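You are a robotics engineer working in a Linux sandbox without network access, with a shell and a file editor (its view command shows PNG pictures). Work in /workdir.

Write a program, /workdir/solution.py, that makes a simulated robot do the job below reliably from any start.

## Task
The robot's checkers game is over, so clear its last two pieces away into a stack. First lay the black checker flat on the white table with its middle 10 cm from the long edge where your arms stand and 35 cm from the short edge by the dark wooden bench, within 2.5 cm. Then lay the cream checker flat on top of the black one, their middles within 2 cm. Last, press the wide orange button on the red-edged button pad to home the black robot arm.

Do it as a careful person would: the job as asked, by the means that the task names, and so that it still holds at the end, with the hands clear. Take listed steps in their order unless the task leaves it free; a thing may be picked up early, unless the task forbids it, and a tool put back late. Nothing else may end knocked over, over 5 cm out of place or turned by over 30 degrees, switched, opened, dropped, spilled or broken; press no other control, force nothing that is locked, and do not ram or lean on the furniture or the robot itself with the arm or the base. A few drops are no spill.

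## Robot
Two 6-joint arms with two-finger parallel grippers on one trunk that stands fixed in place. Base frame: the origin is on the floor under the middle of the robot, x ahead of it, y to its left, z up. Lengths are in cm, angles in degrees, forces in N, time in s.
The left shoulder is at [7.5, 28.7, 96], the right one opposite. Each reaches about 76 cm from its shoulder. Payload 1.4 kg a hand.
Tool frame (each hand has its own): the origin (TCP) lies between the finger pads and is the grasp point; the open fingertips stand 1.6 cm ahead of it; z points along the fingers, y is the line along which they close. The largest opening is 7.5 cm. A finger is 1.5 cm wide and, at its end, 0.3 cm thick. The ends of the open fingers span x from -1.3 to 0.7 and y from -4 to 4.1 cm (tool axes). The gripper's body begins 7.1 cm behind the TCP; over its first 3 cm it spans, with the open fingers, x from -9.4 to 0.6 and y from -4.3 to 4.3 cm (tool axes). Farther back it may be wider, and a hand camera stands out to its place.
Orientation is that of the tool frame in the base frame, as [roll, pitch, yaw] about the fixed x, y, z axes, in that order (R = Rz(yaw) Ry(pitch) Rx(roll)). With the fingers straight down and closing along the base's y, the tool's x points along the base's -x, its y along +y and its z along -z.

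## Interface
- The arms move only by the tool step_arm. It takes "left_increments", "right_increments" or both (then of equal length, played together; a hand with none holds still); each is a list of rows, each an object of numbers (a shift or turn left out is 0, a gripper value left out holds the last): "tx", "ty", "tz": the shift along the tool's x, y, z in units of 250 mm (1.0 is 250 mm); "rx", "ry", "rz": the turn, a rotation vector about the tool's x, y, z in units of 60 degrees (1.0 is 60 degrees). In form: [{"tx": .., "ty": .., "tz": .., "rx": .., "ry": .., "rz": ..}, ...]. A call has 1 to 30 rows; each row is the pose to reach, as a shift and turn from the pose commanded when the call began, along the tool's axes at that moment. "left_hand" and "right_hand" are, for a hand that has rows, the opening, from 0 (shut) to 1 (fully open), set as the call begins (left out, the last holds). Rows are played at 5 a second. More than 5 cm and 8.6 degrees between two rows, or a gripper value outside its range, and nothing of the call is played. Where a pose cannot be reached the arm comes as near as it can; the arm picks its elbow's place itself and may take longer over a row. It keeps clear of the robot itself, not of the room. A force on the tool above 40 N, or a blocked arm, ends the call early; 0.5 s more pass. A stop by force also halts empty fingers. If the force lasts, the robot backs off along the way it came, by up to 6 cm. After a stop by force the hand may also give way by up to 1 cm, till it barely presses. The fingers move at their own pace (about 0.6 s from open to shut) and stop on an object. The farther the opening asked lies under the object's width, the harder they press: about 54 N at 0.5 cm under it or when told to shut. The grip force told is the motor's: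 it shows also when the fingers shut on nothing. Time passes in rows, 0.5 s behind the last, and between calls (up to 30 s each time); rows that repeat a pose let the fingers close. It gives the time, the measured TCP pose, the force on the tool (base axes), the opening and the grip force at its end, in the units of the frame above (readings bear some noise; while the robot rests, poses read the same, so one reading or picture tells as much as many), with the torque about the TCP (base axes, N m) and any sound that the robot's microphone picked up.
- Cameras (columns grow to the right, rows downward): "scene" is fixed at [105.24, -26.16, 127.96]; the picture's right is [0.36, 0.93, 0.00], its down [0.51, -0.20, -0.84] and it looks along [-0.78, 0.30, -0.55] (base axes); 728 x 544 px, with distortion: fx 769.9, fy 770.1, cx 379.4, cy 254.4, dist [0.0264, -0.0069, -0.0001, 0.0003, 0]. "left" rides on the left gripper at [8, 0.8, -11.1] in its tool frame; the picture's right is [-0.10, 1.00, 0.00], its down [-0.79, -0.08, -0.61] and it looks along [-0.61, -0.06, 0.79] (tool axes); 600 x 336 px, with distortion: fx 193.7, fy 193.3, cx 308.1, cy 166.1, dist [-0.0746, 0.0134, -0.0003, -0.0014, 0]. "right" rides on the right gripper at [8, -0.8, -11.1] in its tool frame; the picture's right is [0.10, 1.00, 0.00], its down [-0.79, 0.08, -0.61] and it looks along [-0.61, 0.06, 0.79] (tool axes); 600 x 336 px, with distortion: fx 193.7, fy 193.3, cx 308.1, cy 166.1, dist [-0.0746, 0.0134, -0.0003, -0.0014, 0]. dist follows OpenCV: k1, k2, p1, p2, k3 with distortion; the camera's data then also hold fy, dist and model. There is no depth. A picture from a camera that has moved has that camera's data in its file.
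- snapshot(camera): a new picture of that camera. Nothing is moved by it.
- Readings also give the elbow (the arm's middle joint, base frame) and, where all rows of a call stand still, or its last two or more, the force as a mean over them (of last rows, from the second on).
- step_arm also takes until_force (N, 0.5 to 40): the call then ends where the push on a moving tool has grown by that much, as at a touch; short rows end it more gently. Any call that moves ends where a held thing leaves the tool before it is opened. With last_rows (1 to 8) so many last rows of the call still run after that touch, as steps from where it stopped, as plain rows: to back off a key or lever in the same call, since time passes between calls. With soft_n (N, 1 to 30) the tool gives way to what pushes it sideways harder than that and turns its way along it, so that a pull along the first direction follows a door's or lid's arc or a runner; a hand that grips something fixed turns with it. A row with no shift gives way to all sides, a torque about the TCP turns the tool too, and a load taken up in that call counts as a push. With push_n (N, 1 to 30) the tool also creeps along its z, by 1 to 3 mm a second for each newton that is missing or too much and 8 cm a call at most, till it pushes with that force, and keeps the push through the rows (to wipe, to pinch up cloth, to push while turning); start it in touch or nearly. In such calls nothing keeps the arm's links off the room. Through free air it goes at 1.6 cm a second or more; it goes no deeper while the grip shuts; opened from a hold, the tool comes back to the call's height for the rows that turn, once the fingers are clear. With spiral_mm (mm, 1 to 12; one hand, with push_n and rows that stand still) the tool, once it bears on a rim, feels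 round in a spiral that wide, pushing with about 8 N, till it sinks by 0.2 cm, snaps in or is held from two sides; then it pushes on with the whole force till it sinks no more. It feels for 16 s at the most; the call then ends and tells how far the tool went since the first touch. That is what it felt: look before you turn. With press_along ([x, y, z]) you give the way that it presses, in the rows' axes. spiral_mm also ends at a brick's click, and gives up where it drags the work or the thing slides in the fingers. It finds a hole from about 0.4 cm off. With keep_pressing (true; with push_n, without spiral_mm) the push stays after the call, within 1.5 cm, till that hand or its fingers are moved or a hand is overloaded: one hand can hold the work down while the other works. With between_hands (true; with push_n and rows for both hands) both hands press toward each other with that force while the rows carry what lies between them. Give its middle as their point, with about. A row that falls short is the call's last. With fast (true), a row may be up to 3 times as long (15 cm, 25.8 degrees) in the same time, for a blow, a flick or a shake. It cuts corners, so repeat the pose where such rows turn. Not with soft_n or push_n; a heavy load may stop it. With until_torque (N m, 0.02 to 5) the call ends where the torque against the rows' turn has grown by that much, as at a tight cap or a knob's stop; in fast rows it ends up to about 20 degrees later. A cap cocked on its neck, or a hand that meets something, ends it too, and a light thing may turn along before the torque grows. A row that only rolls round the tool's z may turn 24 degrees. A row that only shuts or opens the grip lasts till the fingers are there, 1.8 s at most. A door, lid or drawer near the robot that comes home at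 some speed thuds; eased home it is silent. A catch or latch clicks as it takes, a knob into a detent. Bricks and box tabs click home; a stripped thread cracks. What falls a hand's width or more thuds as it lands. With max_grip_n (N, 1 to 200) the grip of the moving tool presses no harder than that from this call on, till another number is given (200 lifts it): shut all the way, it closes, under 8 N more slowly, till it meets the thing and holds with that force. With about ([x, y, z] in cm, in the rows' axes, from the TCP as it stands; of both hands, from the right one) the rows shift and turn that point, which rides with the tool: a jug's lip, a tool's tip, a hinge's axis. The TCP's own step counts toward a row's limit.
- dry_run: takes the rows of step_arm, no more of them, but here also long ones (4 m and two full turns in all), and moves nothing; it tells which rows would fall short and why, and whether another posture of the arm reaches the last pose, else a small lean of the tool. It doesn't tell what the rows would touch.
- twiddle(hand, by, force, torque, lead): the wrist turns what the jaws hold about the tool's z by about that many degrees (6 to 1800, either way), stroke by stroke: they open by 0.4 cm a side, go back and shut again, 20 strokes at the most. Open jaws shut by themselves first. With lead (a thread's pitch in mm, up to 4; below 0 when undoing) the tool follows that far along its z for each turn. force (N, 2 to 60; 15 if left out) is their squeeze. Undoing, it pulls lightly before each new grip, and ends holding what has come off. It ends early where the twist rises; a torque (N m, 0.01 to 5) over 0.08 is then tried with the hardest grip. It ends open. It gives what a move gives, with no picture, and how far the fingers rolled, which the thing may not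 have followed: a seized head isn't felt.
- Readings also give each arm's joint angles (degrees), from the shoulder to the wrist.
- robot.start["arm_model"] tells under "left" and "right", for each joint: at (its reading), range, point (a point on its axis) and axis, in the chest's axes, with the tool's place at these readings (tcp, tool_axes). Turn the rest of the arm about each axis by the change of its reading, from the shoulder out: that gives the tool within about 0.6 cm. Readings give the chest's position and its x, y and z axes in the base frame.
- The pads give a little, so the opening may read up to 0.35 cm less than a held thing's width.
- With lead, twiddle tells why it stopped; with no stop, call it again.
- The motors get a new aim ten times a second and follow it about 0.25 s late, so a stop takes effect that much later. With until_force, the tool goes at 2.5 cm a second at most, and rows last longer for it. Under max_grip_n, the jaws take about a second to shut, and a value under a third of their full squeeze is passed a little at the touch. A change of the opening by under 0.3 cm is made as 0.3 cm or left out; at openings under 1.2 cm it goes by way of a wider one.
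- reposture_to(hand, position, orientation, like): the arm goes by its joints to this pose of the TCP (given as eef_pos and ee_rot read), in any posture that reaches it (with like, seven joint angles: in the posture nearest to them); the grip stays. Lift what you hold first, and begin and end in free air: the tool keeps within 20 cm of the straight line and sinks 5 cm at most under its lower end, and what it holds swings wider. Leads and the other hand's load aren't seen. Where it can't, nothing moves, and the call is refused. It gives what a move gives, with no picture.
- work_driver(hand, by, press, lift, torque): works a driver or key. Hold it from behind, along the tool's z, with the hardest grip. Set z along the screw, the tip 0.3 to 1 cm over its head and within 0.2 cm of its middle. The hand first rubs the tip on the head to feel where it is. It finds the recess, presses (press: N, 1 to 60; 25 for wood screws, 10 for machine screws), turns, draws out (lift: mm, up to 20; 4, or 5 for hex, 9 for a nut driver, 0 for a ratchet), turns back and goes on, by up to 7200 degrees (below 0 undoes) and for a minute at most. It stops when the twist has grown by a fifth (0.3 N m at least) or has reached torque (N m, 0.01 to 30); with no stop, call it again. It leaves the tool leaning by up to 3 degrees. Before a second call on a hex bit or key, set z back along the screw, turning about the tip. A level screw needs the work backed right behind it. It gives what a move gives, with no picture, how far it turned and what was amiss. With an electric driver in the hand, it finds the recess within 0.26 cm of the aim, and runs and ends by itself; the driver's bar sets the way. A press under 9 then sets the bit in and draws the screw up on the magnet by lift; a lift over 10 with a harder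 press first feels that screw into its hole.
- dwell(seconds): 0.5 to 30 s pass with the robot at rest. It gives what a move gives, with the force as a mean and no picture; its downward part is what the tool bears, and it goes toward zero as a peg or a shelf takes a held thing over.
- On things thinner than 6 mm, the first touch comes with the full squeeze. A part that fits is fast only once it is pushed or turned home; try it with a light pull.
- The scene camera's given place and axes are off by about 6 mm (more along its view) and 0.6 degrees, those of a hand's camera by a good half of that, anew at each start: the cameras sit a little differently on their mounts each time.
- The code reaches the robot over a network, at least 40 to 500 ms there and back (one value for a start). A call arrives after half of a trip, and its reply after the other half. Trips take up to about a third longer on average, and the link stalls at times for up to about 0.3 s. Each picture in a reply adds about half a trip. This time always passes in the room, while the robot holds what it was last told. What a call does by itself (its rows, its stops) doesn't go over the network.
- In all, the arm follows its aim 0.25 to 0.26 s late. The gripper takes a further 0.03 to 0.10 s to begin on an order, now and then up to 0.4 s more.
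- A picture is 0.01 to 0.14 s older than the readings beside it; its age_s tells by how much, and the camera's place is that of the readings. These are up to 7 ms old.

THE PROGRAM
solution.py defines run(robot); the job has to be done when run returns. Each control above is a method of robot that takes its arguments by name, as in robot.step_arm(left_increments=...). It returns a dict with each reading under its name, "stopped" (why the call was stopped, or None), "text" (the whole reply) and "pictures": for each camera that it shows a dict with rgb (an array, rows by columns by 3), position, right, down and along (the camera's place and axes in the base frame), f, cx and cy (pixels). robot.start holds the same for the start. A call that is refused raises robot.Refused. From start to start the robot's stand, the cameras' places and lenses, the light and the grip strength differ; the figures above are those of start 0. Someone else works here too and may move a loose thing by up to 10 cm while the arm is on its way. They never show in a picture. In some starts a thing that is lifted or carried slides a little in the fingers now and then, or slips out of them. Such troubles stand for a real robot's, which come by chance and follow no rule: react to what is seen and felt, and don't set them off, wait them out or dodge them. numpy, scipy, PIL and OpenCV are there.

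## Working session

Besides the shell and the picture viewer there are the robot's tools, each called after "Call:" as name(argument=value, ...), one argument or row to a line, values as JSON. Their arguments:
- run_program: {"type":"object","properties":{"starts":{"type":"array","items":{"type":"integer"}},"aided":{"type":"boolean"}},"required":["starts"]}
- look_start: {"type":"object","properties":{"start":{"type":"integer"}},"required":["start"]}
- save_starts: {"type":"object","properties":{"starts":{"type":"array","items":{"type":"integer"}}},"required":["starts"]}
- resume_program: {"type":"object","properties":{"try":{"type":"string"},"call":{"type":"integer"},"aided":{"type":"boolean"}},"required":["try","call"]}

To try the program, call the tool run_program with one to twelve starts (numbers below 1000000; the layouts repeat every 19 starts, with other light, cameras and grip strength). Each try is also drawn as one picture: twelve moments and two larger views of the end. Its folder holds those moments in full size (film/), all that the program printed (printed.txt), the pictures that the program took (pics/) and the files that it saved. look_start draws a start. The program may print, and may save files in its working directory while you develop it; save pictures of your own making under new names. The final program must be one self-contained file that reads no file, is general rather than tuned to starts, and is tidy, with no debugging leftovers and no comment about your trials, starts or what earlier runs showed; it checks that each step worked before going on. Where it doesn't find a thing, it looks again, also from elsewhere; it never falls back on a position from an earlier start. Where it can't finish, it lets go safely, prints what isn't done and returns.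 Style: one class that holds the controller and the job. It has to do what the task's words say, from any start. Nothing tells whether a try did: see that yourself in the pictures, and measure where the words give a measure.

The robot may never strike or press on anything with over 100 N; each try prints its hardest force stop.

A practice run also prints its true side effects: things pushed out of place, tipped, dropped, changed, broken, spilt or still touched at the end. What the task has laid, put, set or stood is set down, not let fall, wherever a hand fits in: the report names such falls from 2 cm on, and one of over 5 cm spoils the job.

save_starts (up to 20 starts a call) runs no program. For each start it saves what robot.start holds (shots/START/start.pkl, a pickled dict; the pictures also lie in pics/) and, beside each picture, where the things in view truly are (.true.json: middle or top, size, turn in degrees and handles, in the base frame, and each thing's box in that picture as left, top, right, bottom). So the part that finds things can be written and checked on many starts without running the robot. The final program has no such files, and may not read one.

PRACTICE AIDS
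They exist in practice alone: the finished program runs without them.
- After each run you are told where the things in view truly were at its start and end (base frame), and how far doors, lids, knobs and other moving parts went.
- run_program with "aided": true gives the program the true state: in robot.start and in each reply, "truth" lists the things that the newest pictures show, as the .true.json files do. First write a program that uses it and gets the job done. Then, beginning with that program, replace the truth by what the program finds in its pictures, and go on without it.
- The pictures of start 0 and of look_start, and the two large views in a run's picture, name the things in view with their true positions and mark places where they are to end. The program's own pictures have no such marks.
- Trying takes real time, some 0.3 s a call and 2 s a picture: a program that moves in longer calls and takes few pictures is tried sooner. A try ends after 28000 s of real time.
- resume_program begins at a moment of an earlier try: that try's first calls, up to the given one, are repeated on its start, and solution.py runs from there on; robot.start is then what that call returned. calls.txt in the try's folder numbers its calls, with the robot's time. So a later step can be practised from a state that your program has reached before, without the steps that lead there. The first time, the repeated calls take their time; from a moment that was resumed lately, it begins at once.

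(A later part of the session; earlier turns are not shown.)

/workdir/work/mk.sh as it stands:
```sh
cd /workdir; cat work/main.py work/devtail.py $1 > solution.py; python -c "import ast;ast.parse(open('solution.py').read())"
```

```bash
cd /workdir && sed -n 325,585p work/main.py
```

```text
def checker_scores(view, board, colour, middles, count):
    """How well a checker at each of middles explains the picture: its colour fills the outline and ends there."""
    points = outlines(view, middles, count)
    pixels = project(view, points)
    rgb, free = sample(view.rgb, pixels), in_sight(view, pixels)
    light, dark = (kind & free for kind in backdrop(view, board, points))
    grey = rgb.mean(-1)
    ring = np.arange(grey.shape[1]) // count - len(INSIDE)
    white = average(grey, light & (ring > 0)) + 1
    step = np.log((grey[:, ring == 0] + 10) / (grey[:, ring == -1] + 10))
    if colour == "black":
        black = average(np.minimum(grey, average(grey, dark & (ring > 0))), dark & (ring > 0))
        level = (grey - black) / np.maximum(white - black, 25)
        likeness = np.clip(np.where(light, 1 - level, np.minimum(level, 2 * (0.85 - level))) / 0.45, 0, 1)
        telling, contrasting = light | dark, light
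    else:
        warm, blue = rgb[..., :2].mean(-1), rgb[..., 2]
        balance = (average(blue, light & (ring > 0)) + 1) / (average(warm, light & (ring > 0)) + 1)
        tint = (warm * balance - blue) / white
        likeness = np.clip(np.maximum(tint / 0.12, (grey / white - 1.1) / 0.3), 0, 1) * (tint < 0.4 * grey / white)
        telling, contrasting, step = free, free & ~light, -step / 2
    inside, outside = (average(likeness, telling & part, 0.6 * part.sum()) for part in (ring < 0, ring >= 0))
    sharpness = average(np.clip(step, -0.3, 0.9), contrasting[:, ring == 0] & contrasting[:, ring == -1], count / 2)
    judged = (free.mean(1) > 0.7) & ((light & (ring > 0)).sum(1) > 3)
    return (inside - outside + sharpness)[:, 0] * judged


def find_checker(view, board, colour, near, reach, level=None):
    """Middle of the checker within reach of near, lying on the board, the table or at level; else None."""
    spots = lying_at(board, near + grid(reach, 0.25))
    if level is not None:
        spots[..., 2] = level
    distance = np.linalg.norm(spots - view.place, axis=-1)
    clear = in_sight(view, project(view, spots)) & (distance < view.focal[0] / 4)
    clear &= (view.place[2] - spots[..., 2] > 0.2 * distance) & (apart(spots, near) <= reach)
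    spots = spots[clear & (np.abs(board_distance(board, spots) - BOARD_HALF - 0.2) > 0.6)]
    if not len(spots):
        return None
    scores = np.concatenate([checker_scores(view, board, colour, part, 16)
                             for part in np.array_split(spots, len(spots) // 3000 + 1)])
    scores -= least_score(board, colour, spots)
    spots = spots[scores.argmax()] + grid(0.4, 0.04).reshape(-1, 3)
    scores = checker_scores(view, board, colour, spots, 40) - least_score(board, colour, spots)
    return spots[scores.argmax()] if scores.max() > 0 else None


def least_score(board, colour, spots):
    on_board, on_table = (0.78, 1.1) if colour == "black" else (0.8, 0.5)
    return np.where(board_distance(board, spots) < BOARD_HALF, on_board, on_table)


def shows_black(view, place):
    """Whether some of a black checker at place peeps out from under what lies on it."""
    grey = sample(view.grey, project(view, outlines(view, place[None], 40))).reshape(-1, 40)
    return np.mean(grey[:len(INSIDE)] < 0.45 * np.median(grey[-1])) > 0.05


class CheckerStacker:
    """Controls both arms by sight and does the job."""

    def __init__(self, robot):
        self.robot, self.now = robot, robot.start
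        self.chest = np.array(robot.start["chest position"], float)
        self.models = robot.start["arm_model"]
        self.commands = {hand: self.reading(hand) for hand in SIDE}
        self.eyes = {camera: SimpleNamespace(twist=np.eye(3), shift=np.zeros(3), mount=np.zeros(3), fitted=False)
                     for camera in ("scene", *SIDE)}
        self.board = self.goal = None
        self.places = {}
        self.held = None
        self.to_do = ["lay the black checker", "lay the cream checker on it", "press the home button"]
        self.done = 0

    # Moving

    def reading(self, hand):
        axes = Rotation.from_euler("xyz", self.now[hand + "_ee_rot"], degrees=True).as_matrix()
        return np.array(self.now[hand + "_eef_pos"], float), axes

    def true_pose(self, hand):
        """The TCP's pose as read, corrected by what the hand's camera saw last."""
        (tcp, axes), eye = self.reading(hand), self.eyes[hand]
        return tcp + eye.shift, eye.twist @ axes

    def tip(self, hand):
        tcp, axes = self.true_pose(hand)
        return tcp + axes @ TIP

    def width(self, hand):
        return self.now[hand + "_grip_width"]

    def play(self, hand, poses, opening=None, **options):
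        """Command TCP poses in the terms of the readings; tells whether the call ran to its end."""
        tcp, axes = self.commands[hand]
        steps = [np.r_[axes.T @ (place - tcp) / 25, rotvec(axes.T @ frame) / 60] for place, frame in poses]
        options[hand + "_increments"] = [dict(zip(("tx", "ty", "tz", "rx", "ry", "rz"), step.tolist()))
                                         for step in steps]
        if opening is not None:
            options[hand + "_hand"] = opening / WIDE_OPEN
        self.now = self.robot.step_arm(**options)
        self.commands[hand] = self.reading(hand) if self.now["stopped"] else poses[-1]
        return not self.now["stopped"]

    def solve(self, hand, tcp, axes, angles):
        """Joint angles near the given ones that reach a pose, and the Jacobian there."""
        for _ in range(8):
            place, frame, jacobian = kinematics(self.models[hand], angles)
            error = np.r_[tcp - self.chest - place, rotvec(axes @ frame.T)]
            change = np.linalg.solve(jacobian.T @ jacobian + 1e-4 * np.eye(7), jacobian.T @ error)
            angles = angles + np.clip(change, -10, 10)
        return angles, jacobian

    def travel(self, hand, waypoints, stride=2.5, **options):
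        """Take the fingertips straight through (place, tool axes) waypoints, by stride per row."""
        eye, (tcp, axes) = self.eyes[hand], self.reading(hand)
        angles, _ = self.solve(hand, tcp, axes, np.array(self.now[hand + "_joint angles"]))
        poses, lead = [], np.zeros(7)
        for place, frame in waypoints:
            way, swing = place - frame @ TIP - eye.shift - tcp, rotvec(eye.twist.T @ frame @ axes.T)
            count = int(np.ceil(max(np.linalg.norm(way) / stride, np.linalg.norm(swing) / (2.2 * stride), 1)))
            for _ in range(count):
                tcp, axes, before = tcp + way / count, spin(swing / count) @ axes, angles
                angles, jacobian = self.solve(hand, tcp, axes, angles)
                lead = np.clip(lead + 4 * (angles - before), -LEAD, LEAD)
                poses.append((tcp + jacobian[:3] @ lead, spin(jacobian[3:] @ lead) @ axes))
        poses.append(poses[-1])
        return all(self.play(hand, poses[first:first + 30], **options) for first in range(0, len(poses), 30))

    def nudge(self, hand, target, boost=1.0):
        """A fine step of the fingertips, made with only three joints so that the others stay put."""
        tcp, axes = self.reading(hand)
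        jacobian = kinematics(self.models[hand], self.now[hand + "_joint angles"])[2]
        at_tip = jacobian[:3] + np.radians(np.cross(jacobian[3:].T, axes @ TIP).T)
        way, change, joints = target - self.tip(hand), np.zeros(7), [0, 1, 4]
        change[joints] = np.linalg.solve(at_tip[:, joints], way)
        lead = FINE_LEAD * boost * np.clip(change / 0.15, -1, 1)
        count = int(np.linalg.norm(way) / 0.6) + 1
        steps = [jacobian @ (change * min(row / count, 1) + lead) for row in range(1, count + 2)]
        return self.play(hand, [(tcp + step[:3], spin(step[3:]) @ axes) for step in steps])

    def rest(self, hand, rows=1, **options):
        """Command the pose that the hand is in, so that it presses on nothing."""
        return self.play(hand, [self.reading(hand)] * rows, **options)

    def lower(self, hand, target):
        """Ease the fingertips down onto target, or onto what is in the way."""
        for height, boost in ((0.55, 1), (0.15, 1), (0, 1), (0, 1.2), (0, 1.4)):
            if self.tip(hand)[2] > target[2] + height + 0.1 and not self.nudge(hand, target + height * UP, boost):
                break
        self.rest(hand)

    def withdraw(self, hand):
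        """Rise straight up, then back to where the hand's camera sees what was under the fingers."""
        tip, axes = self.tip(hand), self.true_pose(hand)[1]
        back = turn(self.bearing(hand, tip)) @ [-4, 0, 0]
        self.travel(hand, [(tip + 2.5 * UP, axes), (tip + 8 * UP + back, axes)], 1.5)

    def park(self, hand):
        """Stand the hand on its own side, short of the table and high above it."""
        place = self.base(hand) + [25, 5 * SIDE[hand], -3]
        if np.linalg.norm(self.tip(hand) - place) > 4:
            self.travel(hand, [(place, tool(0, 10))], 3)

    def base(self, hand):
        return self.chest + np.multiply(self.models[hand]["point"][0], [1, 1, 0])

    def bearing(self, hand, place):
        x, y, _ = place - self.base(hand)
        return np.degrees(np.arctan2(y, x))

    def tilt_for(self, hand, place, heading=None, least=15):
        """The least tilt at which the fingertips reach place with the elbow still bent; infinite if none does."""
        place = place - self.eyes[hand].shift
        heading = self.bearing(hand, place) if heading is None else heading
        for tilt in range(least, STEEPEST_TILT + 1):
            wrist = place + tool(heading, tilt) @ (WRIST - TIP)
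            shoulder = self.base(hand) + turn(self.bearing(hand, wrist)) @ [2, 0, 0]
            if np.linalg.norm(wrist - shoulder) < 48 + 0.18 * max(tilt - 36, 0):
                return tilt
        return np.inf

    # Seeing

    def picture(self, camera):
        """A new picture, posed as well as is known, with the robot's own parts masked; and its pivot."""
        view, eye = make_view(self.robot.snapshot(camera=camera)["pictures"][camera]), self.eyes[camera]
        pivot, axes = self.reading(camera) if camera in SIDE else (view.place, np.eye(3))
        view = moved(moved(view, shift=axes @ eye.mount), eye.twist, pivot, eye.shift)
        for hand in [camera] if camera in SIDE else SIDE:
            tcp, axes = self.true_pose(hand)
            hide_fingers(view, tcp, axes, self.width(hand))
            if camera == "scene":
                forearm = np.r_[[tcp + axes @ WRIST], [self.now[hand + "_elbow"]]][:, None] + box(*[(-4, 4)] * 3)
                hide(view, tcp + box((-10, 10), (-6, 6), (-24, -7)) @ axes.T)
                hide(view, forearm.reshape(-1, 3))
        return view, pivot + eye.shift

    def look(self, camera):
        """A new picture that is fitted to the board; the fit also corrects the pose of the camera's hand."""
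        (view, pivot), eye = self.picture(camera), self.eyes[camera]
        if self.board is None:
            self.board = find_board(view, self.chest + [60, 0, 0], self.chest[2] - np.array([26, 20, 14]), 40)
            if self.board is None:
                return view
        if camera == "scene" and eye.fitted:
            self.follow_board(view, 0.1)
            return view
        angles, reach = ((-1.5, 0, 1.5), 1.2) if eye.fitted else ((-6, -3, 0, 3, 6), 3.2)
        for fit in sorted(register(view, self.board, pivot, angles, reach), key=lambda fit: -fit.quality):
            twist = fit.axes @ view.axes.T
            shift = fit.place + twist @ (pivot - view.place) - pivot
            if np.linalg.norm(shift) < 1.4 * reach:
                eye.twist, eye.shift, eye.fitted = twist @ eye.twist, eye.shift + shift, True
                return fit
            break
        if eye.fitted and self.follow_board(view, 1.5):
            return align(view, self.board) or view
        return view

    def follow_board(self, view, least):
        """Take the board's new place if the view shows it shifted by more than least; tells whether it did."""
        board = find_board(view, self.board.centre, [self.board.centre[2]], 12)
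        if board is None or abs(board.centre[2] - self.board.centre[2]) > 1:
            return False
        board.centre[2] = self.board.centre[2]
        corners = box((-BOARD_HALF, BOARD_HALF), (-BOARD_HALF, BOARD_HALF), [0]) @ board.axes.T + board.centre
        if np.abs(board_distance(self.board, corners) - BOARD_HALF).max() < least:
            return False
        self.board = board
        return True

    def look_over(self, hand, place):
        """Look down on place with the hand's camera."""
        heading = self.bearing(hand, place)
        stand = np.r_[place[:2], self.board.centre[2] + 9] - turn(heading) @ [4, 0, 0]
        while self.tilt_for(hand, stand) > 35:
            stand -= turn(heading) @ [1, 0, 0]
        self.park(self.other(hand))
        self.travel(hand, [(stand, tool(heading, self.tilt_for(hand, stand)))])
        return self.look(hand)

    def views(self, hand, near):
        """Pictures of the ground around near, first as the robot stands, then from other places."""
        yield self.look("scene")
        yield self.look(hand)
        for offset in ([0, 0, 0], [0, 9, 0], [0, -9, 0], [9, 0, 0], [-6, 0, 0], [8, 18, 0], [8, -14, 0]):
            yield self.look_over(hand, near + offset)
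        yield self.look("scene")

    @staticmethod
    def other(hand):
        return "right" if hand == "left" else "left"

    def prepare(self, hand):
        """Find how the hand's camera sits, by its fingertips before the bare table, and fit it to the board."""
        self.park(self.other(hand))
        brightest = 0
        for sideways in (24, 30, 16, 36):
            place = self.board.centre + [-9, sideways * SIDE[hand], 13]
            self.travel(hand, [(place, tool(0, 36))], opening=WIDE_OPEN)
```

```bash
cd /workdir && bash work/mk.sh
```

```text
(no output)
```

Call:
run_program(
  starts=[101,102,103,104,105,106,107,108],
  aided=true,
)

```text
start 101: the program ran to its end; ended at 94 s after 70 calls; force stops 0; side effects: none; picture: runs/011_start101/film.png
truly, at the start (base frame, cm): checker middle [60.1, 8.2, 76.1], turned 0.0 degrees; checker middle [57.3, 13.7, 76.1], turned 0.0 degrees; home button middle [57.5, -16.5, 76.8], slid to -0.0 (shut 0.0, open 0.2); shoulder minus button middle [60.6, -14.9, 76.8], slid to -0.0 (shut 0.0, open 0.2); checkers board middle [60.7, 4.0, 75.0], turned 0.0 degrees; elbow minus button middle [60.6, -18.1, 76.8], slid to -0.0 (shut 0.0, open 0.2); down button middle [60.6, -21.3, 76.8], slid to -0.0 (shut 0.0, open 0.2); shoulder plus button middle [63.3, -14.9, 76.8], slid to -0.0 (shut 0.0, open 0.2); go button middle [60.6, -24.9, 76.8], slid to -0.0 (shut 0.0, open 0.2); elbow plus button middle [63.3, -18.1, 76.8], slid to -0.0 (shut 0.0, open 0.2); up button middle [63.3, -21.3, 76.8], slid to -0.0 (shut 0.0, open 0.2); button pad middle [65.5, -20.0, 75.3], turned -90.0 degrees; save button middle [63.3, -24.9, 76.8], slid to -0.0 (shut 0.0, open 0.2); button pad power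 switch middle [67.3, -25.6, 77.0], slid to 1.2 (shut 0.0, open 1.2); checkers board folding half middle [73.4, 4.0, 75.4], turned to 0.0 degrees (shut 180.0, open 0.0)
truly, at the end (base frame, cm): checker middle [60.1, 25.2, 74.3], turned 16.0 degrees; white table top [90.3, -4.0, 74.0], turned 0.0 degrees; checker middle [60.4, 25.6, 74.8], turned 7.0 degrees; home button middle [57.5, -16.5, 76.8], slid to -0.0 (shut 0.0, open 0.2); game clock rocker middle [60.5, -48.7, 80.0], turned to -5.0 degrees (shut -5.0, open 5.0); go button middle [60.6, -24.9, 76.8], slid to -0.0 (shut 0.0, open 0.2); down button middle [60.6, -21.3, 76.8], slid to -0.0 (shut 0.0, open 0.2); save button middle [63.3, -24.9, 76.8], slid to -0.0 (shut 0.0, open 0.2); elbow minus button middle [60.6, -18.1, 76.8], slid to -0.0 (shut 0.0, open 0.2); game clock middle [63.4, -49.1, 76.6], turned 82.0 degrees; up button middle [63.3, -21.3, 76.8], slid to -0.0 (shut 0.0, open 0.2); shoulder minus button middle [60.6, -14.9, 76.8], slid to -0.0 (shut 0.0, open 0.2); button pad middle [65.5, -20.0, 75.3], turned -90.0 degrees; elbow plus button middle [63.3, -18.1, 76.8], slid to -0.0 (shut 0.0, open 0.2); button pad power switch middle [67.3, -25.6, 77.0], slid to 1.2 (shut 0.0, open 1.2); game clock power switch middle [67.7, -43.2, 76.2], slid to 1.2 (shut 0.0, open 1.2)
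truly, parts that move: home button slides from 0 (shut) to 2 (open) mm: -0 at the start, -0 to 2.4 on the way, -0 at the end; shoulder minus button slides from 0 (shut) to 2 (open) mm: -0 at the start, -0 to -0 on the way, -0 at the end; elbow minus button slides from 0 (shut) to 2 (open) mm: -0 at the start, -0 to -0 on the way, -0 at the end; down button slides from 0 (shut) to 2 (open) mm: -0 at the start, -0 to -0 on the way, -0 at the end; shoulder plus button slides from 0 (shut) to 2 (open) mm: -0 at the start, -0 to -0 on the way, -0 at the end; go button slides from 0 (shut) to 2 (open) mm: -0 at the start, -0 to -0 on the way, -0 at the end; elbow plus button slides from 0 (shut) to 2 (open) mm: -0 at the start, -0 to -0 on the way, -0 at the end; up button slides from 0 (shut) to 2 (open) mm: -0 at the start, -0 to -0 on the way, -0 at the end
The job is done.

start 102: the program ran to its end; ended at 106 s after 74 calls; force stops 0; side effects: none; picture: runs/011_start102/film.png
truly, at the start (base frame, cm): checker middle [50.1, -1.8, 76.1], turned 0.0 degrees; checker middle [47.3, 3.7, 76.1], turned 0.0 degrees; home button middle [47.5, -26.5, 76.8], slid to -0.0 (shut 0.0, open 0.2); shoulder minus button middle [50.6, -24.9, 76.8], slid to -0.0 (shut 0.0, open 0.2); checkers board middle [50.7, -6.0, 75.0], turned 0.0 degrees; elbow minus button middle [50.6, -28.1, 76.8], slid to -0.0 (shut 0.0, open 0.2); shoulder plus button middle [53.3, -24.9, 76.8], slid to -0.0 (shut 0.0, open 0.2); down button middle [50.6, -31.3, 76.8], slid to -0.0 (shut 0.0, open 0.2); elbow plus button middle [53.3, -28.1, 76.8], slid to -0.0 (shut 0.0, open 0.2); up button middle [53.3, -31.3, 76.8], slid to -0.0 (shut 0.0, open 0.2); button pad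 middle [55.5, -30.0, 75.3], turned -90.0 degrees; go button middle [50.6, -34.9, 76.8], slid to -0.0 (shut 0.0, open 0.2); save button middle [53.3, -34.9, 76.8], slid to -0.0 (shut 0.0, open 0.2); button pad power switch middle [57.3, -35.6, 77.0], slid to 1.2 (shut 0.0, open 1.2); checkers board folding half middle [63.4, -6.0, 75.4], turned to 0.0 degrees (shut 180.0, open 0.0)
truly, at the end (base frame, cm): checker middle [50.1, 15.6, 74.3], turned 17.0 degrees; white table top [80.3, -14.0, 74.0], turned 0.0 degrees; checker middle [50.1, 15.6, 74.8], turned 15.0 degrees; home button middle [47.5, -26.5, 76.8], slid to -0.0 (shut 0.0, open 0.2); go button middle [50.6, -34.9, 76.8], slid to -0.0 (shut 0.0, open 0.2); down button middle [50.6, -31.3, 76.8], slid to -0.0 (shut 0.0, open 0.2); elbow minus button middle [50.6, -28.1, 76.8], slid to -0.0 (shut 0.0, open 0.2); shoulder minus button middle [50.6, -24.9, 76.8], slid to -0.0 (shut 0.0, open 0.2); save button middle [53.3, -34.9, 76.8], slid to -0.0 (shut 0.0, open 0.2); up button middle [53.3, -31.3, 76.8], slid to -0.0 (shut 0.0, open 0.2); elbow plus button middle [53.3, -28.1, 76.8], slid to -0.0 (shut 0.0, open 0.2); button pad middle [55.5, -30.0, 75.3], turned -90.0 degrees; shoulder plus button middle [53.3, -24.9, 76.8], slid to -0.0 (shut 0.0, open 0.2); button pad power switch middle [57.3, -35.6, 77.0], slid to 1.2 (shut 0.0, open 1.2); game clock rocker middle [50.5, -58.7, 80.0], turned to -5.0 degrees (shut -5.0, open 5.0); game clock middle [53.4, -59.1, 76.6], turned 82.0 degrees
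truly, parts that move: home button slides from 0 (shut) to 2 (open) mm: -0 at the start, -0 to 2.5 on the way, -0 at the end; shoulder minus button slides from 0 (shut) to 2 (open) mm: -0 at the start, -0 to -0 on the way, -0 at the end; elbow minus button slides from 0 (shut) to 2 (open) mm: -0 at the start, -0 to -0 on the way, -0 at the end; shoulder plus button slides from 0 (shut) to 2 (open) mm: -0 at the start, -0 to -0 on the way, -0 at the end; down button slides from 0 (shut) to 2 (open) mm: -0 at the start, -0 to -0 on the way, -0 at the end; elbow plus button slides from 0 (shut) to 2 (open) mm: -0 at the start, -0 to -0 on the way, -0 at the end; up button slides from 0 (shut) to 2 (open) mm: -0 at the start, -0 to -0 on the way, -0 at the end; go button slides from 0 (shut) to 2 (open) mm: -0 at the start, -0 to -0 on the way, -0 at the end
The job is done.

start 103: the program ran to its end; ended at 218 s after 149 calls; force stops 0; side effects: none; picture: runs/011_start103/film.png
truly, at the start (base frame, cm): checker middle [60.1, -6.8, 76.1], turned 0.0 degrees; white table top [90.3, -19.0, 74.0], turned 0.0 degrees; checker middle [57.3, -1.3, 76.1], turned 0.0 degrees; home button middle [57.5, -31.5, 76.8], slid to -0.0 (shut 0.0, open 0.2); shoulder minus button middle [60.6, -29.9, 76.8], slid to -0.0 (shut 0.0, open 0.2); elbow minus button middle [60.6, -33.1, 76.8], slid to -0.0 (shut 0.0, open 0.2); down button middle [60.6, -36.3, 76.8], slid to -0.0 (shut 0.0, open 0.2); shoulder plus button middle [63.3, -29.9, 76.8], slid to -0.0 (shut 0.0, open 0.2); checkers board middle [60.7, -11.0, 75.0], turned 0.0 degrees; elbow plus button middle [63.3, -33.1, 76.8], slid to -0.0 (shut 0.0, open 0.2); go button middle [60.6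, -39.9, 76.8], slid to -0.0 (shut 0.0, open 0.2); up button middle [63.3, -36.3, 76.8], slid to -0.0 (shut 0.0, open 0.2); button pad middle [65.5, -35.0, 75.3], turned -90.0 degrees; save button middle [63.3, -39.9, 76.8], slid to -0.0 (shut 0.0, open 0.2)
truly, at the end (base frame, cm): checker middle [59.0, 10.3, 74.3], turned 14.0 degrees; white table top [90.3, -19.0, 74.0], turned 0.0 degrees; checker middle [58.7, 10.5, 74.8], turned 8.0 degrees; home button middle [57.5, -31.5, 76.8], slid to -0.0 (shut 0.0, open 0.2); down button middle [60.6, -36.3, 76.8], slid to -0.0 (shut 0.0, open 0.2); elbow minus button middle [60.6, -33.1, 76.8], slid to -0.0 (shut 0.0, open 0.2); shoulder minus button middle [60.6, -29.9, 76.8], slid to -0.0 (shut 0.0, open 0.2); go button middle [60.6, -39.9, 76.8], slid to -0.0 (shut 0.0, open 0.2); up button middle [63.3, -36.3, 76.8], slid to -0.0 (shut 0.0, open 0.2); elbow plus button middle [63.3, -33.1, 76.8], slid to -0.0 (shut 0.0, open 0.2); shoulder plus button middle [63.3, -29.9, 76.8], slid to -0.0 (shut 0.0, open 0.2); save button middle [63.3, -39.9, 76.8], slid to -0.0 (shut 0.0, open 0.2); button pad middle [65.5, -35.0, 75.3], turned -90.0 degrees; button pad power switch middle [67.3, -40.6, 77.0], slid to 1.2 (shut 0.0, open 1.2); checkers board middle [60.3, -10.8, 75.0], turned 0.0 degrees; game clock rocker middle [60.5, -63.7, 80.0], turned to -5.0 degrees (shut -5.0, open 5.0)
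truly, parts that move: home button slides from 0 (shut) to 2 (open) mm: -0 at the start, -0 to -0 on the way, -0 at the end; shoulder minus button slides from 0 (shut) to 2 (open) mm: -0 at the start, -0 to -0 on the way, -0 at the end; elbow minus button slides from 0 (shut) to 2 (open) mm: -0 at the start, -0 to -0 on the way, -0 at the end; down button slides from 0 (shut) to 2 (open) mm: -0 at the start, -0 to -0 on the way, -0 at the end; shoulder plus button slides from 0 (shut) to 2 (open) mm: -0 at the start, -0 to -0 on the way, -0 at the end; elbow plus button slides from 0 (shut) to 2 (open) mm: -0 at the start, -0 to -0 on the way, -0 at the end; go button slides from 0 (shut) to 2 (open) mm: -0 at the start, -0 to -0 on the way, -0 at the end; up button slides from 0 (shut) to 2 (open) mm: -0 at the start, -0 to -0 on the way, -0 at the end
Stopped: the cream checker could not be laid
Not done: lay the black checker; lay the cream checker on it; press the home button

start 104: the program crashed; ended at 3 s after 2 calls; force stops 0; side effects: none; picture: runs/011_start104/film.png
truly, at the start (base frame, cm): checker middle [50.1, 8.2, 76.1], turned 0.0 degrees; white table top [80.3, -4.0, 74.0], turned 0.0 degrees; checker middle [47.3, 13.7, 76.1], turned 0.0 degrees; home button middle [47.5, -16.5, 76.8], slid to -0.0 (shut 0.0, open 0.2); shoulder minus button middle [50.6, -14.9, 76.8], slid to -0.0 (shut 0.0, open 0.2); elbow minus button middle [50.6, -18.1, 76.8], slid to -0.0 (shut 0.0, open 0.2); down button middle [50.6, -21.3, 76.8], slid to -0.0 (shut 0.0, open 0.2); shoulder plus button middle [53.3, -14.9, 76.8], slid to -0.0 (shut 0.0, open 0.2); elbow plus button middle [53.3, -18.1, 76.8], slid to -0.0 (shut 0.0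, open 0.2); go button middle [50.6, -24.9, 76.8], slid to -0.0 (shut 0.0, open 0.2); up button middle [53.3, -21.3, 76.8], slid to -0.0 (shut 0.0, open 0.2); button pad middle [55.5, -20.0, 75.3], turned -90.0 degrees; save button middle [53.3, -24.9, 76.8], slid to -0.0 (shut 0.0, open 0.2); checkers board middle [50.7, 4.0, 75.0], turned 0.0 degrees; button pad power switch middle [57.3, -25.6, 77.0], slid to 1.2 (shut 0.0, open 1.2); checkers board folding half middle [63.4, 4.0, 75.4], turned to 0.0 degrees (shut 180.0, open 0.0)
truly, at the end (base frame, cm): checker middle [50.1, 8.2, 76.1], turned 0.0 degrees; white table top [80.3, -4.0, 74.0], turned 0.0 degrees; checker middle [47.3, 13.7, 76.1], turned 0.0 degrees; home button middle [47.5, -16.5, 76.8], slid to -0.0 (shut 0.0, open 0.2); game clock rocker middle [50.5, -48.7, 80.0], turned to -5.0 degrees (shut -5.0, open 5.0); go button middle [50.6, -24.9, 76.8], slid to -0.0 (shut 0.0, open 0.2); down button middle [50.6, -21.3, 76.8], slid to -0.0 (shut 0.0, open 0.2); save button middle [53.3, -24.9, 76.8], slid to -0.0 (shut 0.0, open 0.2); game clock middle [53.4, -49.1, 76.6], turned 82.0 degrees; elbow minus button middle [50.6, -18.1, 76.8], slid to -0.0 (shut 0.0, open 0.2); up button middle [53.3, -21.3, 76.8], slid to -0.0 (shut 0.0, open 0.2); button pad middle [55.5, -20.0, 75.3], turned -90.0 degrees; button pad power switch middle [57.3, -25.6, 77.0], slid to 1.2 (shut 0.0, open 1.2); elbow plus button middle [53.3, -18.1, 76.8], slid to -0.0 (shut 0.0, open 0.2); shoulder minus button middle [50.6, -14.9, 76.8], slid to -0.0 (shut 0.0, open 0.2); game clock power switch middle [57.7, -43.2, 76.2], slid to 1.2 (shut 0.0, open 1.2)
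truly, parts that move: home button slides from 0 (shut) to 2 (open) mm: -0 at the start, -0 to -0 on the way, -0 at the end; shoulder minus button slides from 0 (shut) to 2 (open) mm: -0 at the start, -0 to -0 on the way, -0 at the end; elbow minus button slides from 0 (shut) to 2 (open) mm: -0 at the start, -0 to -0 on the way, -0 at the end; down button slides from 0 (shut) to 2 (open) mm: -0 at the start, -0 to -0 on the way, -0 at the end; shoulder plus button slides from 0 (shut) to 2 (open) mm: -0 at the start, -0 to -0 on the way, -0 at the end; elbow plus button slides from 0 (shut) to 2 (open) mm: -0 at the start, -0 to -0 on the way, -0 at the end; go button slides from 0 (shut) to 2 (open) mm: -0 at the start, -0 to -0 on the way, -0 at the end; up button slides from 0 (shut) to 2 (open) mm: -0 at the start, -0 to -0 on the way, -0 at the end
Traceback (most recent call last):
  File "solution.py", line 945, in run
    try: JOB(p)
         ~~~^^^
  File "solution.py", line 947, in JOB
    def JOB(p): Dev(p).run()
                ~~~~~~~~~~^^
  File "solution.py", line 869, in run
    self.survey()
    ~~~~~~~~~~~^^
  File "solution.py", line 925, in survey
    super().survey(); say('GOAL', s.rel(s.goal))
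    ~~~~~~~~~~~~~~^^
  File "solution.py", line 617, in survey
    self.look("scene")
    ~~~~~~~~~^^^^^^^^^
  File "solution.py", line 920, in look
    say(f'  [{s.robot.n}] look', c, getattr(v, 'quality', '-'), e.shift, rotvec(e.twist), s.true(), ('BOARD', s.board.centre, rotvec(s.board.axes)[2]) if s.board is not old else '')
                                                                                          ~~~~~~^^
  File "solution.py", line 915, in true
    return ' '.join(f"{np.array(x['centre']) - s.tb}t{x['tilt']}" for x in t if x['name'] == 'checker')
           ~~~~~~~~^^^^^^^^^^^^^^^^^^^^^^^^^^^^^^^^^^^^^^^^^^^^^^^^^^^^^^^^^^^^^^^^^^^^^^^^^^^^^^^^^^^^
  File "solution.py", line 915, in <genexpr>
    return ' '.join(f"{np.array(x['centre']) - s.tb}t{x['tilt']}" for x in t if x['name'] == 'checker')
                                               ^^^^
AttributeError: 'Dev' object has no attribute 'tb'

start 105: the program crashed; ended at 3 s after 2 calls; force stops 0; side effects: none; picture: runs/011_start105/film.png
truly, at the start (base frame, cm): checker middle [60.1, -1.8, 76.1], turned 0.0 degrees; white table top [90.3, -14.0, 74.0], turned 0.0 degrees; checker middle [57.3, 3.7, 76.1], turned 0.0 degrees; home button middle [57.5, -26.5, 76.8], slid to -0.0 (shut 0.0, open 0.2); shoulder minus button middle [60.6, -24.9, 76.8], slid to -0.0 (shut 0.0, open 0.2); elbow minus button middle [60.6, -28.1, 76.8], slid to -0.0 (shut 0.0, open 0.2); checkers board middle [60.7, -6.0, 75.0], turned 0.0 degrees; scara quill middle [38.9, 83.2, 112.9], slid to 0.0 (shut -0.1, open 9.0); down button middle [60.6, -31.3, 76.8], slid to -0.0 (shut 0.0, open 0.2); shoulder plus button middle [63.3, -24.9, 76.8], slid to -0.0 (shut 0.0, open 0.2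); elbow plus button middle [63.3, -28.1, 76.8], slid to -0.0 (shut 0.0, open 0.2); go button middle [60.6, -34.9, 76.8], slid to -0.0 (shut 0.0, open 0.2); up button middle [63.3, -31.3, 76.8], slid to -0.0 (shut 0.0, open 0.2); button pad middle [65.5, -30.0, 75.3], turned -90.0 degrees
truly, at the end (base frame, cm): checker middle [60.1, -1.8, 76.1], turned 0.0 degrees; white table top [90.3, -14.0, 74.0], turned 0.0 degrees; checker middle [57.3, 3.7, 76.1], turned 0.0 degrees; home button middle [57.5, -26.5, 76.8], slid to -0.0 (shut 0.0, open 0.2); go button middle [60.6, -34.9, 76.8], slid to -0.0 (shut 0.0, open 0.2); down button middle [60.6, -31.3, 76.8], slid to -0.0 (shut 0.0, open 0.2); elbow minus button middle [60.6, -28.1, 76.8], slid to -0.0 (shut 0.0, open 0.2); shoulder minus button middle [60.6, -24.9, 76.8], slid to -0.0 (shut 0.0, open 0.2); save button middle [63.3, -34.9, 76.8], slid to -0.0 (shut 0.0, open 0.2); up button middle [63.3, -31.3, 76.8], slid to -0.0 (shut 0.0, open 0.2); elbow plus button middle [63.3, -28.1, 76.8], slid to -0.0 (shut 0.0, open 0.2); button pad middle [65.5, -30.0, 75.3], turned -90.0 degrees; shoulder plus button middle [63.3, -24.9, 76.8], slid to -0.0 (shut 0.0, open 0.2); button pad power switch middle [67.3, -35.6, 77.0], slid to 1.2 (shut 0.0, open 1.2); game clock rocker middle [60.5, -58.7, 80.0], turned to -5.0 degrees (shut -5.0, open 5.0); scara quill middle [38.9, 83.2, 112.9], slid to 0.0 (shut -0.1, open 9.0)
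truly, parts that move: home button slides from 0 (shut) to 2 (open) mm: -0 at the start, -0 to -0 on the way, -0 at the end; shoulder minus button slides from 0 (shut) to 2 (open) mm: -0 at the start, -0 to -0 on the way, -0 at the end; elbow minus button slides from 0 (shut) to 2 (open) mm: -0 at the start, -0 to -0 on the way, -0 at the end; scara quill slides from -1 (shut) to 90 (open) mm: 0 at the start, 0 to 0 on the way, 0 at the end; down button slides from 0 (shut) to 2 (open) mm: -0 at the start, -0 to -0 on the way, -0 at the end; shoulder plus button slides from 0 (shut) to 2 (open) mm: -0 at the start, -0 to -0 on the way, -0 at the end; elbow plus button slides from 0 (shut) to 2 (open) mm: -0 at the start, -0 to -0 on the way, -0 at the end; go button slides from 0 (shut) to 2 (open) mm: -0 at the start, -0 to -0 on the way, -0 at the end
Traceback (most recent call last):
  File "solution.py", line 945, in run
    try: JOB(p)
         ~~~^^^
  File "solution.py", line 947, in JOB
    def JOB(p): Dev(p).run()
                ~~~~~~~~~~^^
  File "solution.py", line 869, in run
    self.survey()
    ~~~~~~~~~~~^^
  File "solution.py", line 925, in survey
    super().survey(); say('GOAL', s.rel(s.goal))
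    ~~~~~~~~~~~~~~^^
  File "solution.py", line 617, in survey
    self.look("scene")
    ~~~~~~~~~^^^^^^^^^
  File "solution.py", line 920, in look
    say(f'  [{s.robot.n}] look', c, getattr(v, 'quality', '-'), e.shift, rotvec(e.twist), s.true(), ('BOARD', s.board.centre, rotvec(s.board.axes)[2]) if s.board is not old else '')
                                                                                          ~~~~~~^^
  File "solution.py", line 915, in true
    return ' '.join(f"{np.array(x['centre']) - s.tb}t{x['tilt']}" for x in t if x['name'] == 'checker')
           ~~~~~~~~^^^^^^^^^^^^^^^^^^^^^^^^^^^^^^^^^^^^^^^^^^^^^^^^^^^^^^^^^^^^^^^^^^^^^^^^^^^^^^^^^^^^
  File "solution.py", line 915, in <genexpr>
    return ' '.join(f"{np.array(x['centre']) - s.tb}t{x['tilt']}" for x in t if x['name'] == 'checker')
                                               ^^^^
AttributeError: 'Dev' object has no attribute 'tb'

start 106: the program crashed; ended at 3 s after 2 calls; force stops 0; side effects: none; picture: runs/011_start106/film.png
truly, at the start (base frame, cm): checker middle [50.1, 13.2, 76.1], turned 0.0 degrees; white table top [80.3, 1.0, 74.0], turned 0.0 degrees; checker middle [47.3, 18.7, 76.1], turned 0.0 degrees; home button middle [47.5, -11.5, 76.8], slid to -0.0 (shut 0.0, open 0.2); shoulder minus button middle [50.6, -9.9, 76.8], slid to -0.0 (shut 0.0, open 0.2); elbow minus button middle [50.6, -13.1, 76.8], slid to -0.0 (shut 0.0, open 0.2); down button middle [50.6, -16.3, 76.8], slid to -0.0 (shut 0.0, open 0.2); shoulder plus button middle [53.3, -9.9, 76.8], slid to -0.0 (shut 0.0, open 0.2); go button middle [50.6, -19.9, 76.8], slid to -0.0 (shut 0.0, open 0.2); elbow plus button middle [53.3, -13.1, 76.8], slid to -0.0 (shut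 0.0, open 0.2); checkers board middle [50.7, 9.0, 75.0], turned 0.0 degrees; up button middle [53.3, -16.3, 76.8], slid to -0.0 (shut 0.0, open 0.2); button pad middle [55.5, -15.0, 75.3], turned -90.0 degrees; save button middle [53.3, -19.9, 76.8], slid to -0.0 (shut 0.0, open 0.2); button pad power switch middle [57.3, -20.6, 77.0], slid to 1.2 (shut 0.0, open 1.2); checkers board folding half middle [63.4, 9.0, 75.4], turned to 0.0 degrees (shut 180.0, open 0.0)
truly, at the end (base frame, cm): checker middle [50.1, 13.2, 76.1], turned 0.0 degrees; white table top [80.3, 1.0, 74.0], turned 0.0 degrees; checker middle [47.3, 18.7, 76.1], turned 0.0 degrees; home button middle [47.5, -11.5, 76.8], slid to -0.0 (shut 0.0, open 0.2); game clock rocker middle [50.5, -43.7, 80.0], turned to -5.0 degrees (shut -5.0, open 5.0); game clock middle [53.4, -44.1, 76.6], turned 82.0 degrees; go button middle [50.6, -19.9, 76.8], slid to -0.0 (shut 0.0, open 0.2); save button middle [53.3, -19.9, 76.8], slid to -0.0 (shut 0.0, open 0.2); down button middle [50.6, -16.3, 76.8], slid to -0.0 (shut 0.0, open 0.2); game clock power switch middle [57.7, -38.2, 76.2], slid to 1.2 (shut 0.0, open 1.2); game clock time button middle [57.1, -44.0, 76.0], slid to -0.0 (shut 0.0, open 0.2); up button middle [53.3, -16.3, 76.8], slid to -0.0 (shut 0.0, open 0.2); game clock reset button middle [56.7, -47.1, 76.0], slid to -0.0 (shut 0.0, open 0.2); elbow minus button middle [50.6, -13.1, 76.8], slid to -0.0 (shut 0.0, open 0.2); button pad power switch middle [57.3, -20.6, 77.0], slid to 1.2 (shut 0.0, open 1.2); button pad middle [55.5, -15.0, 75.3], turned -90.0 degrees
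truly, parts that move: home button slides from 0 (shut) to 2 (open) mm: -0 at the start, -0 to -0 on the way, -0 at the end; shoulder minus button slides from 0 (shut) to 2 (open) mm: -0 at the start, -0 to -0 on the way, -0 at the end; elbow minus button slides from 0 (shut) to 2 (open) mm: -0 at the start, -0 to -0 on the way, -0 at the end; down button slides from 0 (shut) to 2 (open) mm: -0 at the start, -0 to -0 on the way, -0 at the end; shoulder plus button slides from 0 (shut) to 2 (open) mm: -0 at the start, -0 to -0 on the way, -0 at the end; go button slides from 0 (shut) to 2 (open) mm: -0 at the start, -0 to -0 on the way, -0 at the end; elbow plus button slides from 0 (shut) to 2 (open) mm: -0 at the start, -0 to -0 on the way, -0 at the end; up button slides from 0 (shut) to 2 (open) mm: -0 at the start, -0 to -0 on the way, -0 at the end
Traceback (most recent call last):
  File "solution.py", line 945, in run
    try: JOB(p)
         ~~~^^^
  File "solution.py", line 947, in JOB
    def JOB(p): Dev(p).run()
                ~~~~~~~~~~^^
  File "solution.py", line 869, in run
    self.survey()
    ~~~~~~~~~~~^^
  File "solution.py", line 925, in survey
    super().survey(); say('GOAL', s.rel(s.goal))
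    ~~~~~~~~~~~~~~^^
  File "solution.py", line 617, in survey
    self.look("scene")
    ~~~~~~~~~^^^^^^^^^
  File "solution.py", line 920, in look
    say(f'  [{s.robot.n}] look', c, getattr(v, 'quality', '-'), e.shift, rotvec(e.twist), s.true(), ('BOARD', s.board.centre, rotvec(s.board.axes)[2]) if s.board is not old else '')
                                                                                          ~~~~~~^^
  File "solution.py", line 915, in true
    return ' '.join(f"{np.array(x['centre']) - s.tb}t{x['tilt']}" for x in t if x['name'] == 'checker')
           ~~~~~~~~^^^^^^^^^^^^^^^^^^^^^^^^^^^^^^^^^^^^^^^^^^^^^^^^^^^^^^^^^^^^^^^^^^^^^^^^^^^^^^^^^^^^
  File "solution.py", line 915, in <genexpr>
    return ' '.join(f"{np.array(x['centre']) - s.tb}t{x['tilt']}" for x in t if x['name'] == 'checker')
                                               ^^^^
AttributeError: 'Dev' object has no attribute 'tb'

start 107: the program ran to its end; ended at 97 s after 73 calls; force stops 0; side effects: none; picture: runs/011_start107/film.png
truly, at the start (base frame, cm): checker middle [50.1, 3.2, 76.1], turned 0.0 degrees; white table top [80.3, -9.0, 74.0], turned 0.0 degrees; checker middle [47.3, 8.7, 76.1], turned 0.0 degrees; home button middle [47.5, -21.5, 76.8], slid to -0.0 (shut 0.0, open 0.2); checkers board middle [50.7, -1.0, 75.0], turned 0.0 degrees; shoulder minus button middle [50.6, -19.9, 76.8], slid to -0.0 (shut 0.0, open 0.2); elbow minus button middle [50.6, -23.1, 76.8], slid to -0.0 (shut 0.0, open 0.2); shoulder plus button middle [53.3, -19.9, 76.8], slid to -0.0 (shut 0.0, open 0.2); down button middle [50.6, -26.3, 76.8], slid to -0.0 (shut 0.0, open 0.2); checkers board folding half middle [63.4, -1.0, 75.4], turned to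 0.0 degrees (shut 180.0, open 0.0); elbow plus button middle [53.3, -23.1, 76.8], slid to -0.0 (shut 0.0, open 0.2); go button middle [50.6, -29.9, 76.8], slid to -0.0 (shut 0.0, open 0.2); up button middle [53.3, -26.3, 76.8], slid to -0.0 (shut 0.0, open 0.2); button pad middle [55.5, -25.0, 75.3], turned -90.0 degrees; save button middle [53.3, -29.9, 76.8], slid to -0.0 (shut 0.0, open 0.2); button pad power switch middle [57.3, -30.6, 77.0], slid to 1.2 (shut 0.0, open 1.2)
truly, at the end (base frame, cm): checker middle [50.0, 21.0, 74.3], turned 19.0 degrees; white table top [80.3, -9.0, 74.0], turned 0.0 degrees; checker middle [49.9, 21.0, 74.8], turned 14.0 degrees; home button middle [47.5, -21.5, 76.8], slid to -0.0 (shut 0.0, open 0.2); go button middle [50.6, -29.9, 76.8], slid to -0.0 (shut 0.0, open 0.2); down button middle [50.6, -26.3, 76.8], slid to -0.0 (shut 0.0, open 0.2); save button middle [53.3, -29.9, 76.8], slid to -0.0 (shut 0.0, open 0.2); elbow minus button middle [50.6, -23.1, 76.8], slid to -0.0 (shut 0.0, open 0.2); up button middle [53.3, -26.3, 76.8], slid to -0.0 (shut 0.0, open 0.2); shoulder minus button middle [50.6, -19.9, 76.8], slid to -0.0 (shut 0.0, open 0.2); game clock rocker middle [50.5, -53.7, 80.0], turned to -5.0 degrees (shut -5.0, open 5.0); button pad middle [55.5, -25.0, 75.3], turned -90.0 degrees; elbow plus button middle [53.3, -23.1, 76.8], slid to -0.0 (shut 0.0, open 0.2); button pad power switch middle [57.3, -30.6, 77.0], slid to 1.2 (shut 0.0, open 1.2); shoulder plus button middle [53.3, -19.9, 76.8], slid to -0.0 (shut 0.0, open 0.2); game clock middle [53.4, -54.1, 76.6], turned 82.0 degrees
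truly, parts that move: home button slides from 0 (shut) to 2 (open) mm: -0 at the start, -0 to 2.5 on the way, -0 at the end; shoulder minus button slides from 0 (shut) to 2 (open) mm: -0 at the start, -0 to -0 on the way, -0 at the end; elbow minus button slides from 0 (shut) to 2 (open) mm: -0 at the start, -0 to -0 on the way, -0 at the end; shoulder plus button slides from 0 (shut) to 2 (open) mm: -0 at the start, -0 to -0 on the way, -0 at the end; down button slides from 0 (shut) to 2 (open) mm: -0 at the start, -0 to -0 on the way, -0 at the end; checkers board folding half turns from 180 (shut) to 0 (open) degrees: 0 at the start, 0 to 0 on the way, 0 at the end; elbow plus button slides from 0 (shut) to 2 (open) mm: -0 at the start, -0 to -0 on the way, -0 at the end; go button slides from 0 (shut) to 2 (open) mm: -0 at the start, -0 to -0 on the way, -0 at the end
The job is done.

start 108: the program ran to its end; ended at 89 s after 70 calls; force stops 0; side effects: none; picture: runs/011_start108/film.png
truly, at the start (base frame, cm): checker middle [55.1, 8.2, 76.1], turned 0.0 degrees; white table top [85.3, -4.0, 74.0], turned 0.0 degrees; checker middle [52.3, 13.7, 76.1], turned 0.0 degrees; home button middle [52.5, -16.5, 76.8], slid to -0.0 (shut 0.0, open 0.2); shoulder minus button middle [55.6, -14.9, 76.8], slid to -0.0 (shut 0.0, open 0.2); elbow minus button middle [55.6, -18.1, 76.8], slid to -0.0 (shut 0.0, open 0.2); checkers board middle [55.7, 4.0, 75.0], turned 0.0 degrees; down button middle [55.6, -21.3, 76.8], slid to -0.0 (shut 0.0, open 0.2); shoulder plus button middle [58.3, -14.9, 76.8], slid to -0.0 (shut 0.0, open 0.2); go button middle [55.6, -24.9, 76.8], slid to -0.0 (shut 0.0, open 0.2); elbow plus button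 middle [58.3, -18.1, 76.8], slid to -0.0 (shut 0.0, open 0.2); up button middle [58.3, -21.3, 76.8], slid to -0.0 (shut 0.0, open 0.2); button pad middle [60.5, -20.0, 75.3], turned -90.0 degrees; save button middle [58.3, -24.9, 76.8], slid to -0.0 (shut 0.0, open 0.2); button pad power switch middle [62.3, -25.6, 77.0], slid to 1.2 (shut 0.0, open 1.2); checkers board folding half middle [68.4, 4.0, 75.4], turned to 0.0 degrees (shut 180.0, open 0.0)
truly, at the end (base frame, cm): checker middle [55.0, 25.0, 74.3], turned 18.0 degrees; white table top [85.3, -4.0, 74.0], turned 0.0 degrees; checker middle [55.0, 24.8, 74.8], turned 13.0 degrees; home button middle [52.5, -16.5, 76.8], slid to -0.0 (shut 0.0, open 0.2); game clock rocker middle [55.5, -48.7, 80.0], turned to -5.0 degrees (shut -5.0, open 5.0); go button middle [55.6, -24.9, 76.8], slid to -0.0 (shut 0.0, open 0.2); down button middle [55.6, -21.3, 76.8], slid to -0.0 (shut 0.0, open 0.2); game clock middle [58.4, -49.1, 76.6], turned 82.0 degrees; save button middle [58.3, -24.9, 76.8], slid to -0.0 (shut 0.0, open 0.2); elbow minus button middle [55.6, -18.1, 76.8], slid to -0.0 (shut 0.0, open 0.2); up button middle [58.3, -21.3, 76.8], slid to -0.0 (shut 0.0, open 0.2); button pad middle [60.5, -20.0, 75.3], turned -90.0 degrees; shoulder minus button middle [55.6, -14.9, 76.8], slid to -0.0 (shut 0.0, open 0.2); elbow plus button middle [58.3, -18.1, 76.8], slid to -0.0 (shut 0.0, open 0.2); game clock power switch middle [62.7, -43.2, 76.2], slid to 1.2 (shut 0.0, open 1.2); button pad power switch middle [62.3, -25.6, 77.0], slid to 1.2 (shut 0.0, open 1.2)
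truly, parts that move: home button slides from 0 (shut) to 2 (open) mm: -0 at the start, -0 to 2.5 on the way, -0 at the end; shoulder minus button slides from 0 (shut) to 2 (open) mm: -0 at the start, -0 to -0 on the way, -0 at the end; elbow minus button slides from 0 (shut) to 2 (open) mm: -0 at the start, -0 to -0 on the way, -0 at the end; down button slides from 0 (shut) to 2 (open) mm: -0 at the start, -0 to -0 on the way, -0 at the end; shoulder plus button slides from 0 (shut) to 2 (open) mm: -0 at the start, -0 to -0 on the way, -0 at the end; go button slides from 0 (shut) to 2 (open) mm: -0 at the start, -0 to -0 on the way, -0 at the end; elbow plus button slides from 0 (shut) to 2 (open) mm: -0 at the start, -0 to -0 on the way, -0 at the end; up button slides from 0 (shut) to 2 (open) mm: -0 at the start, -0 to -0 on the way, -0 at the end
The job is done.
```

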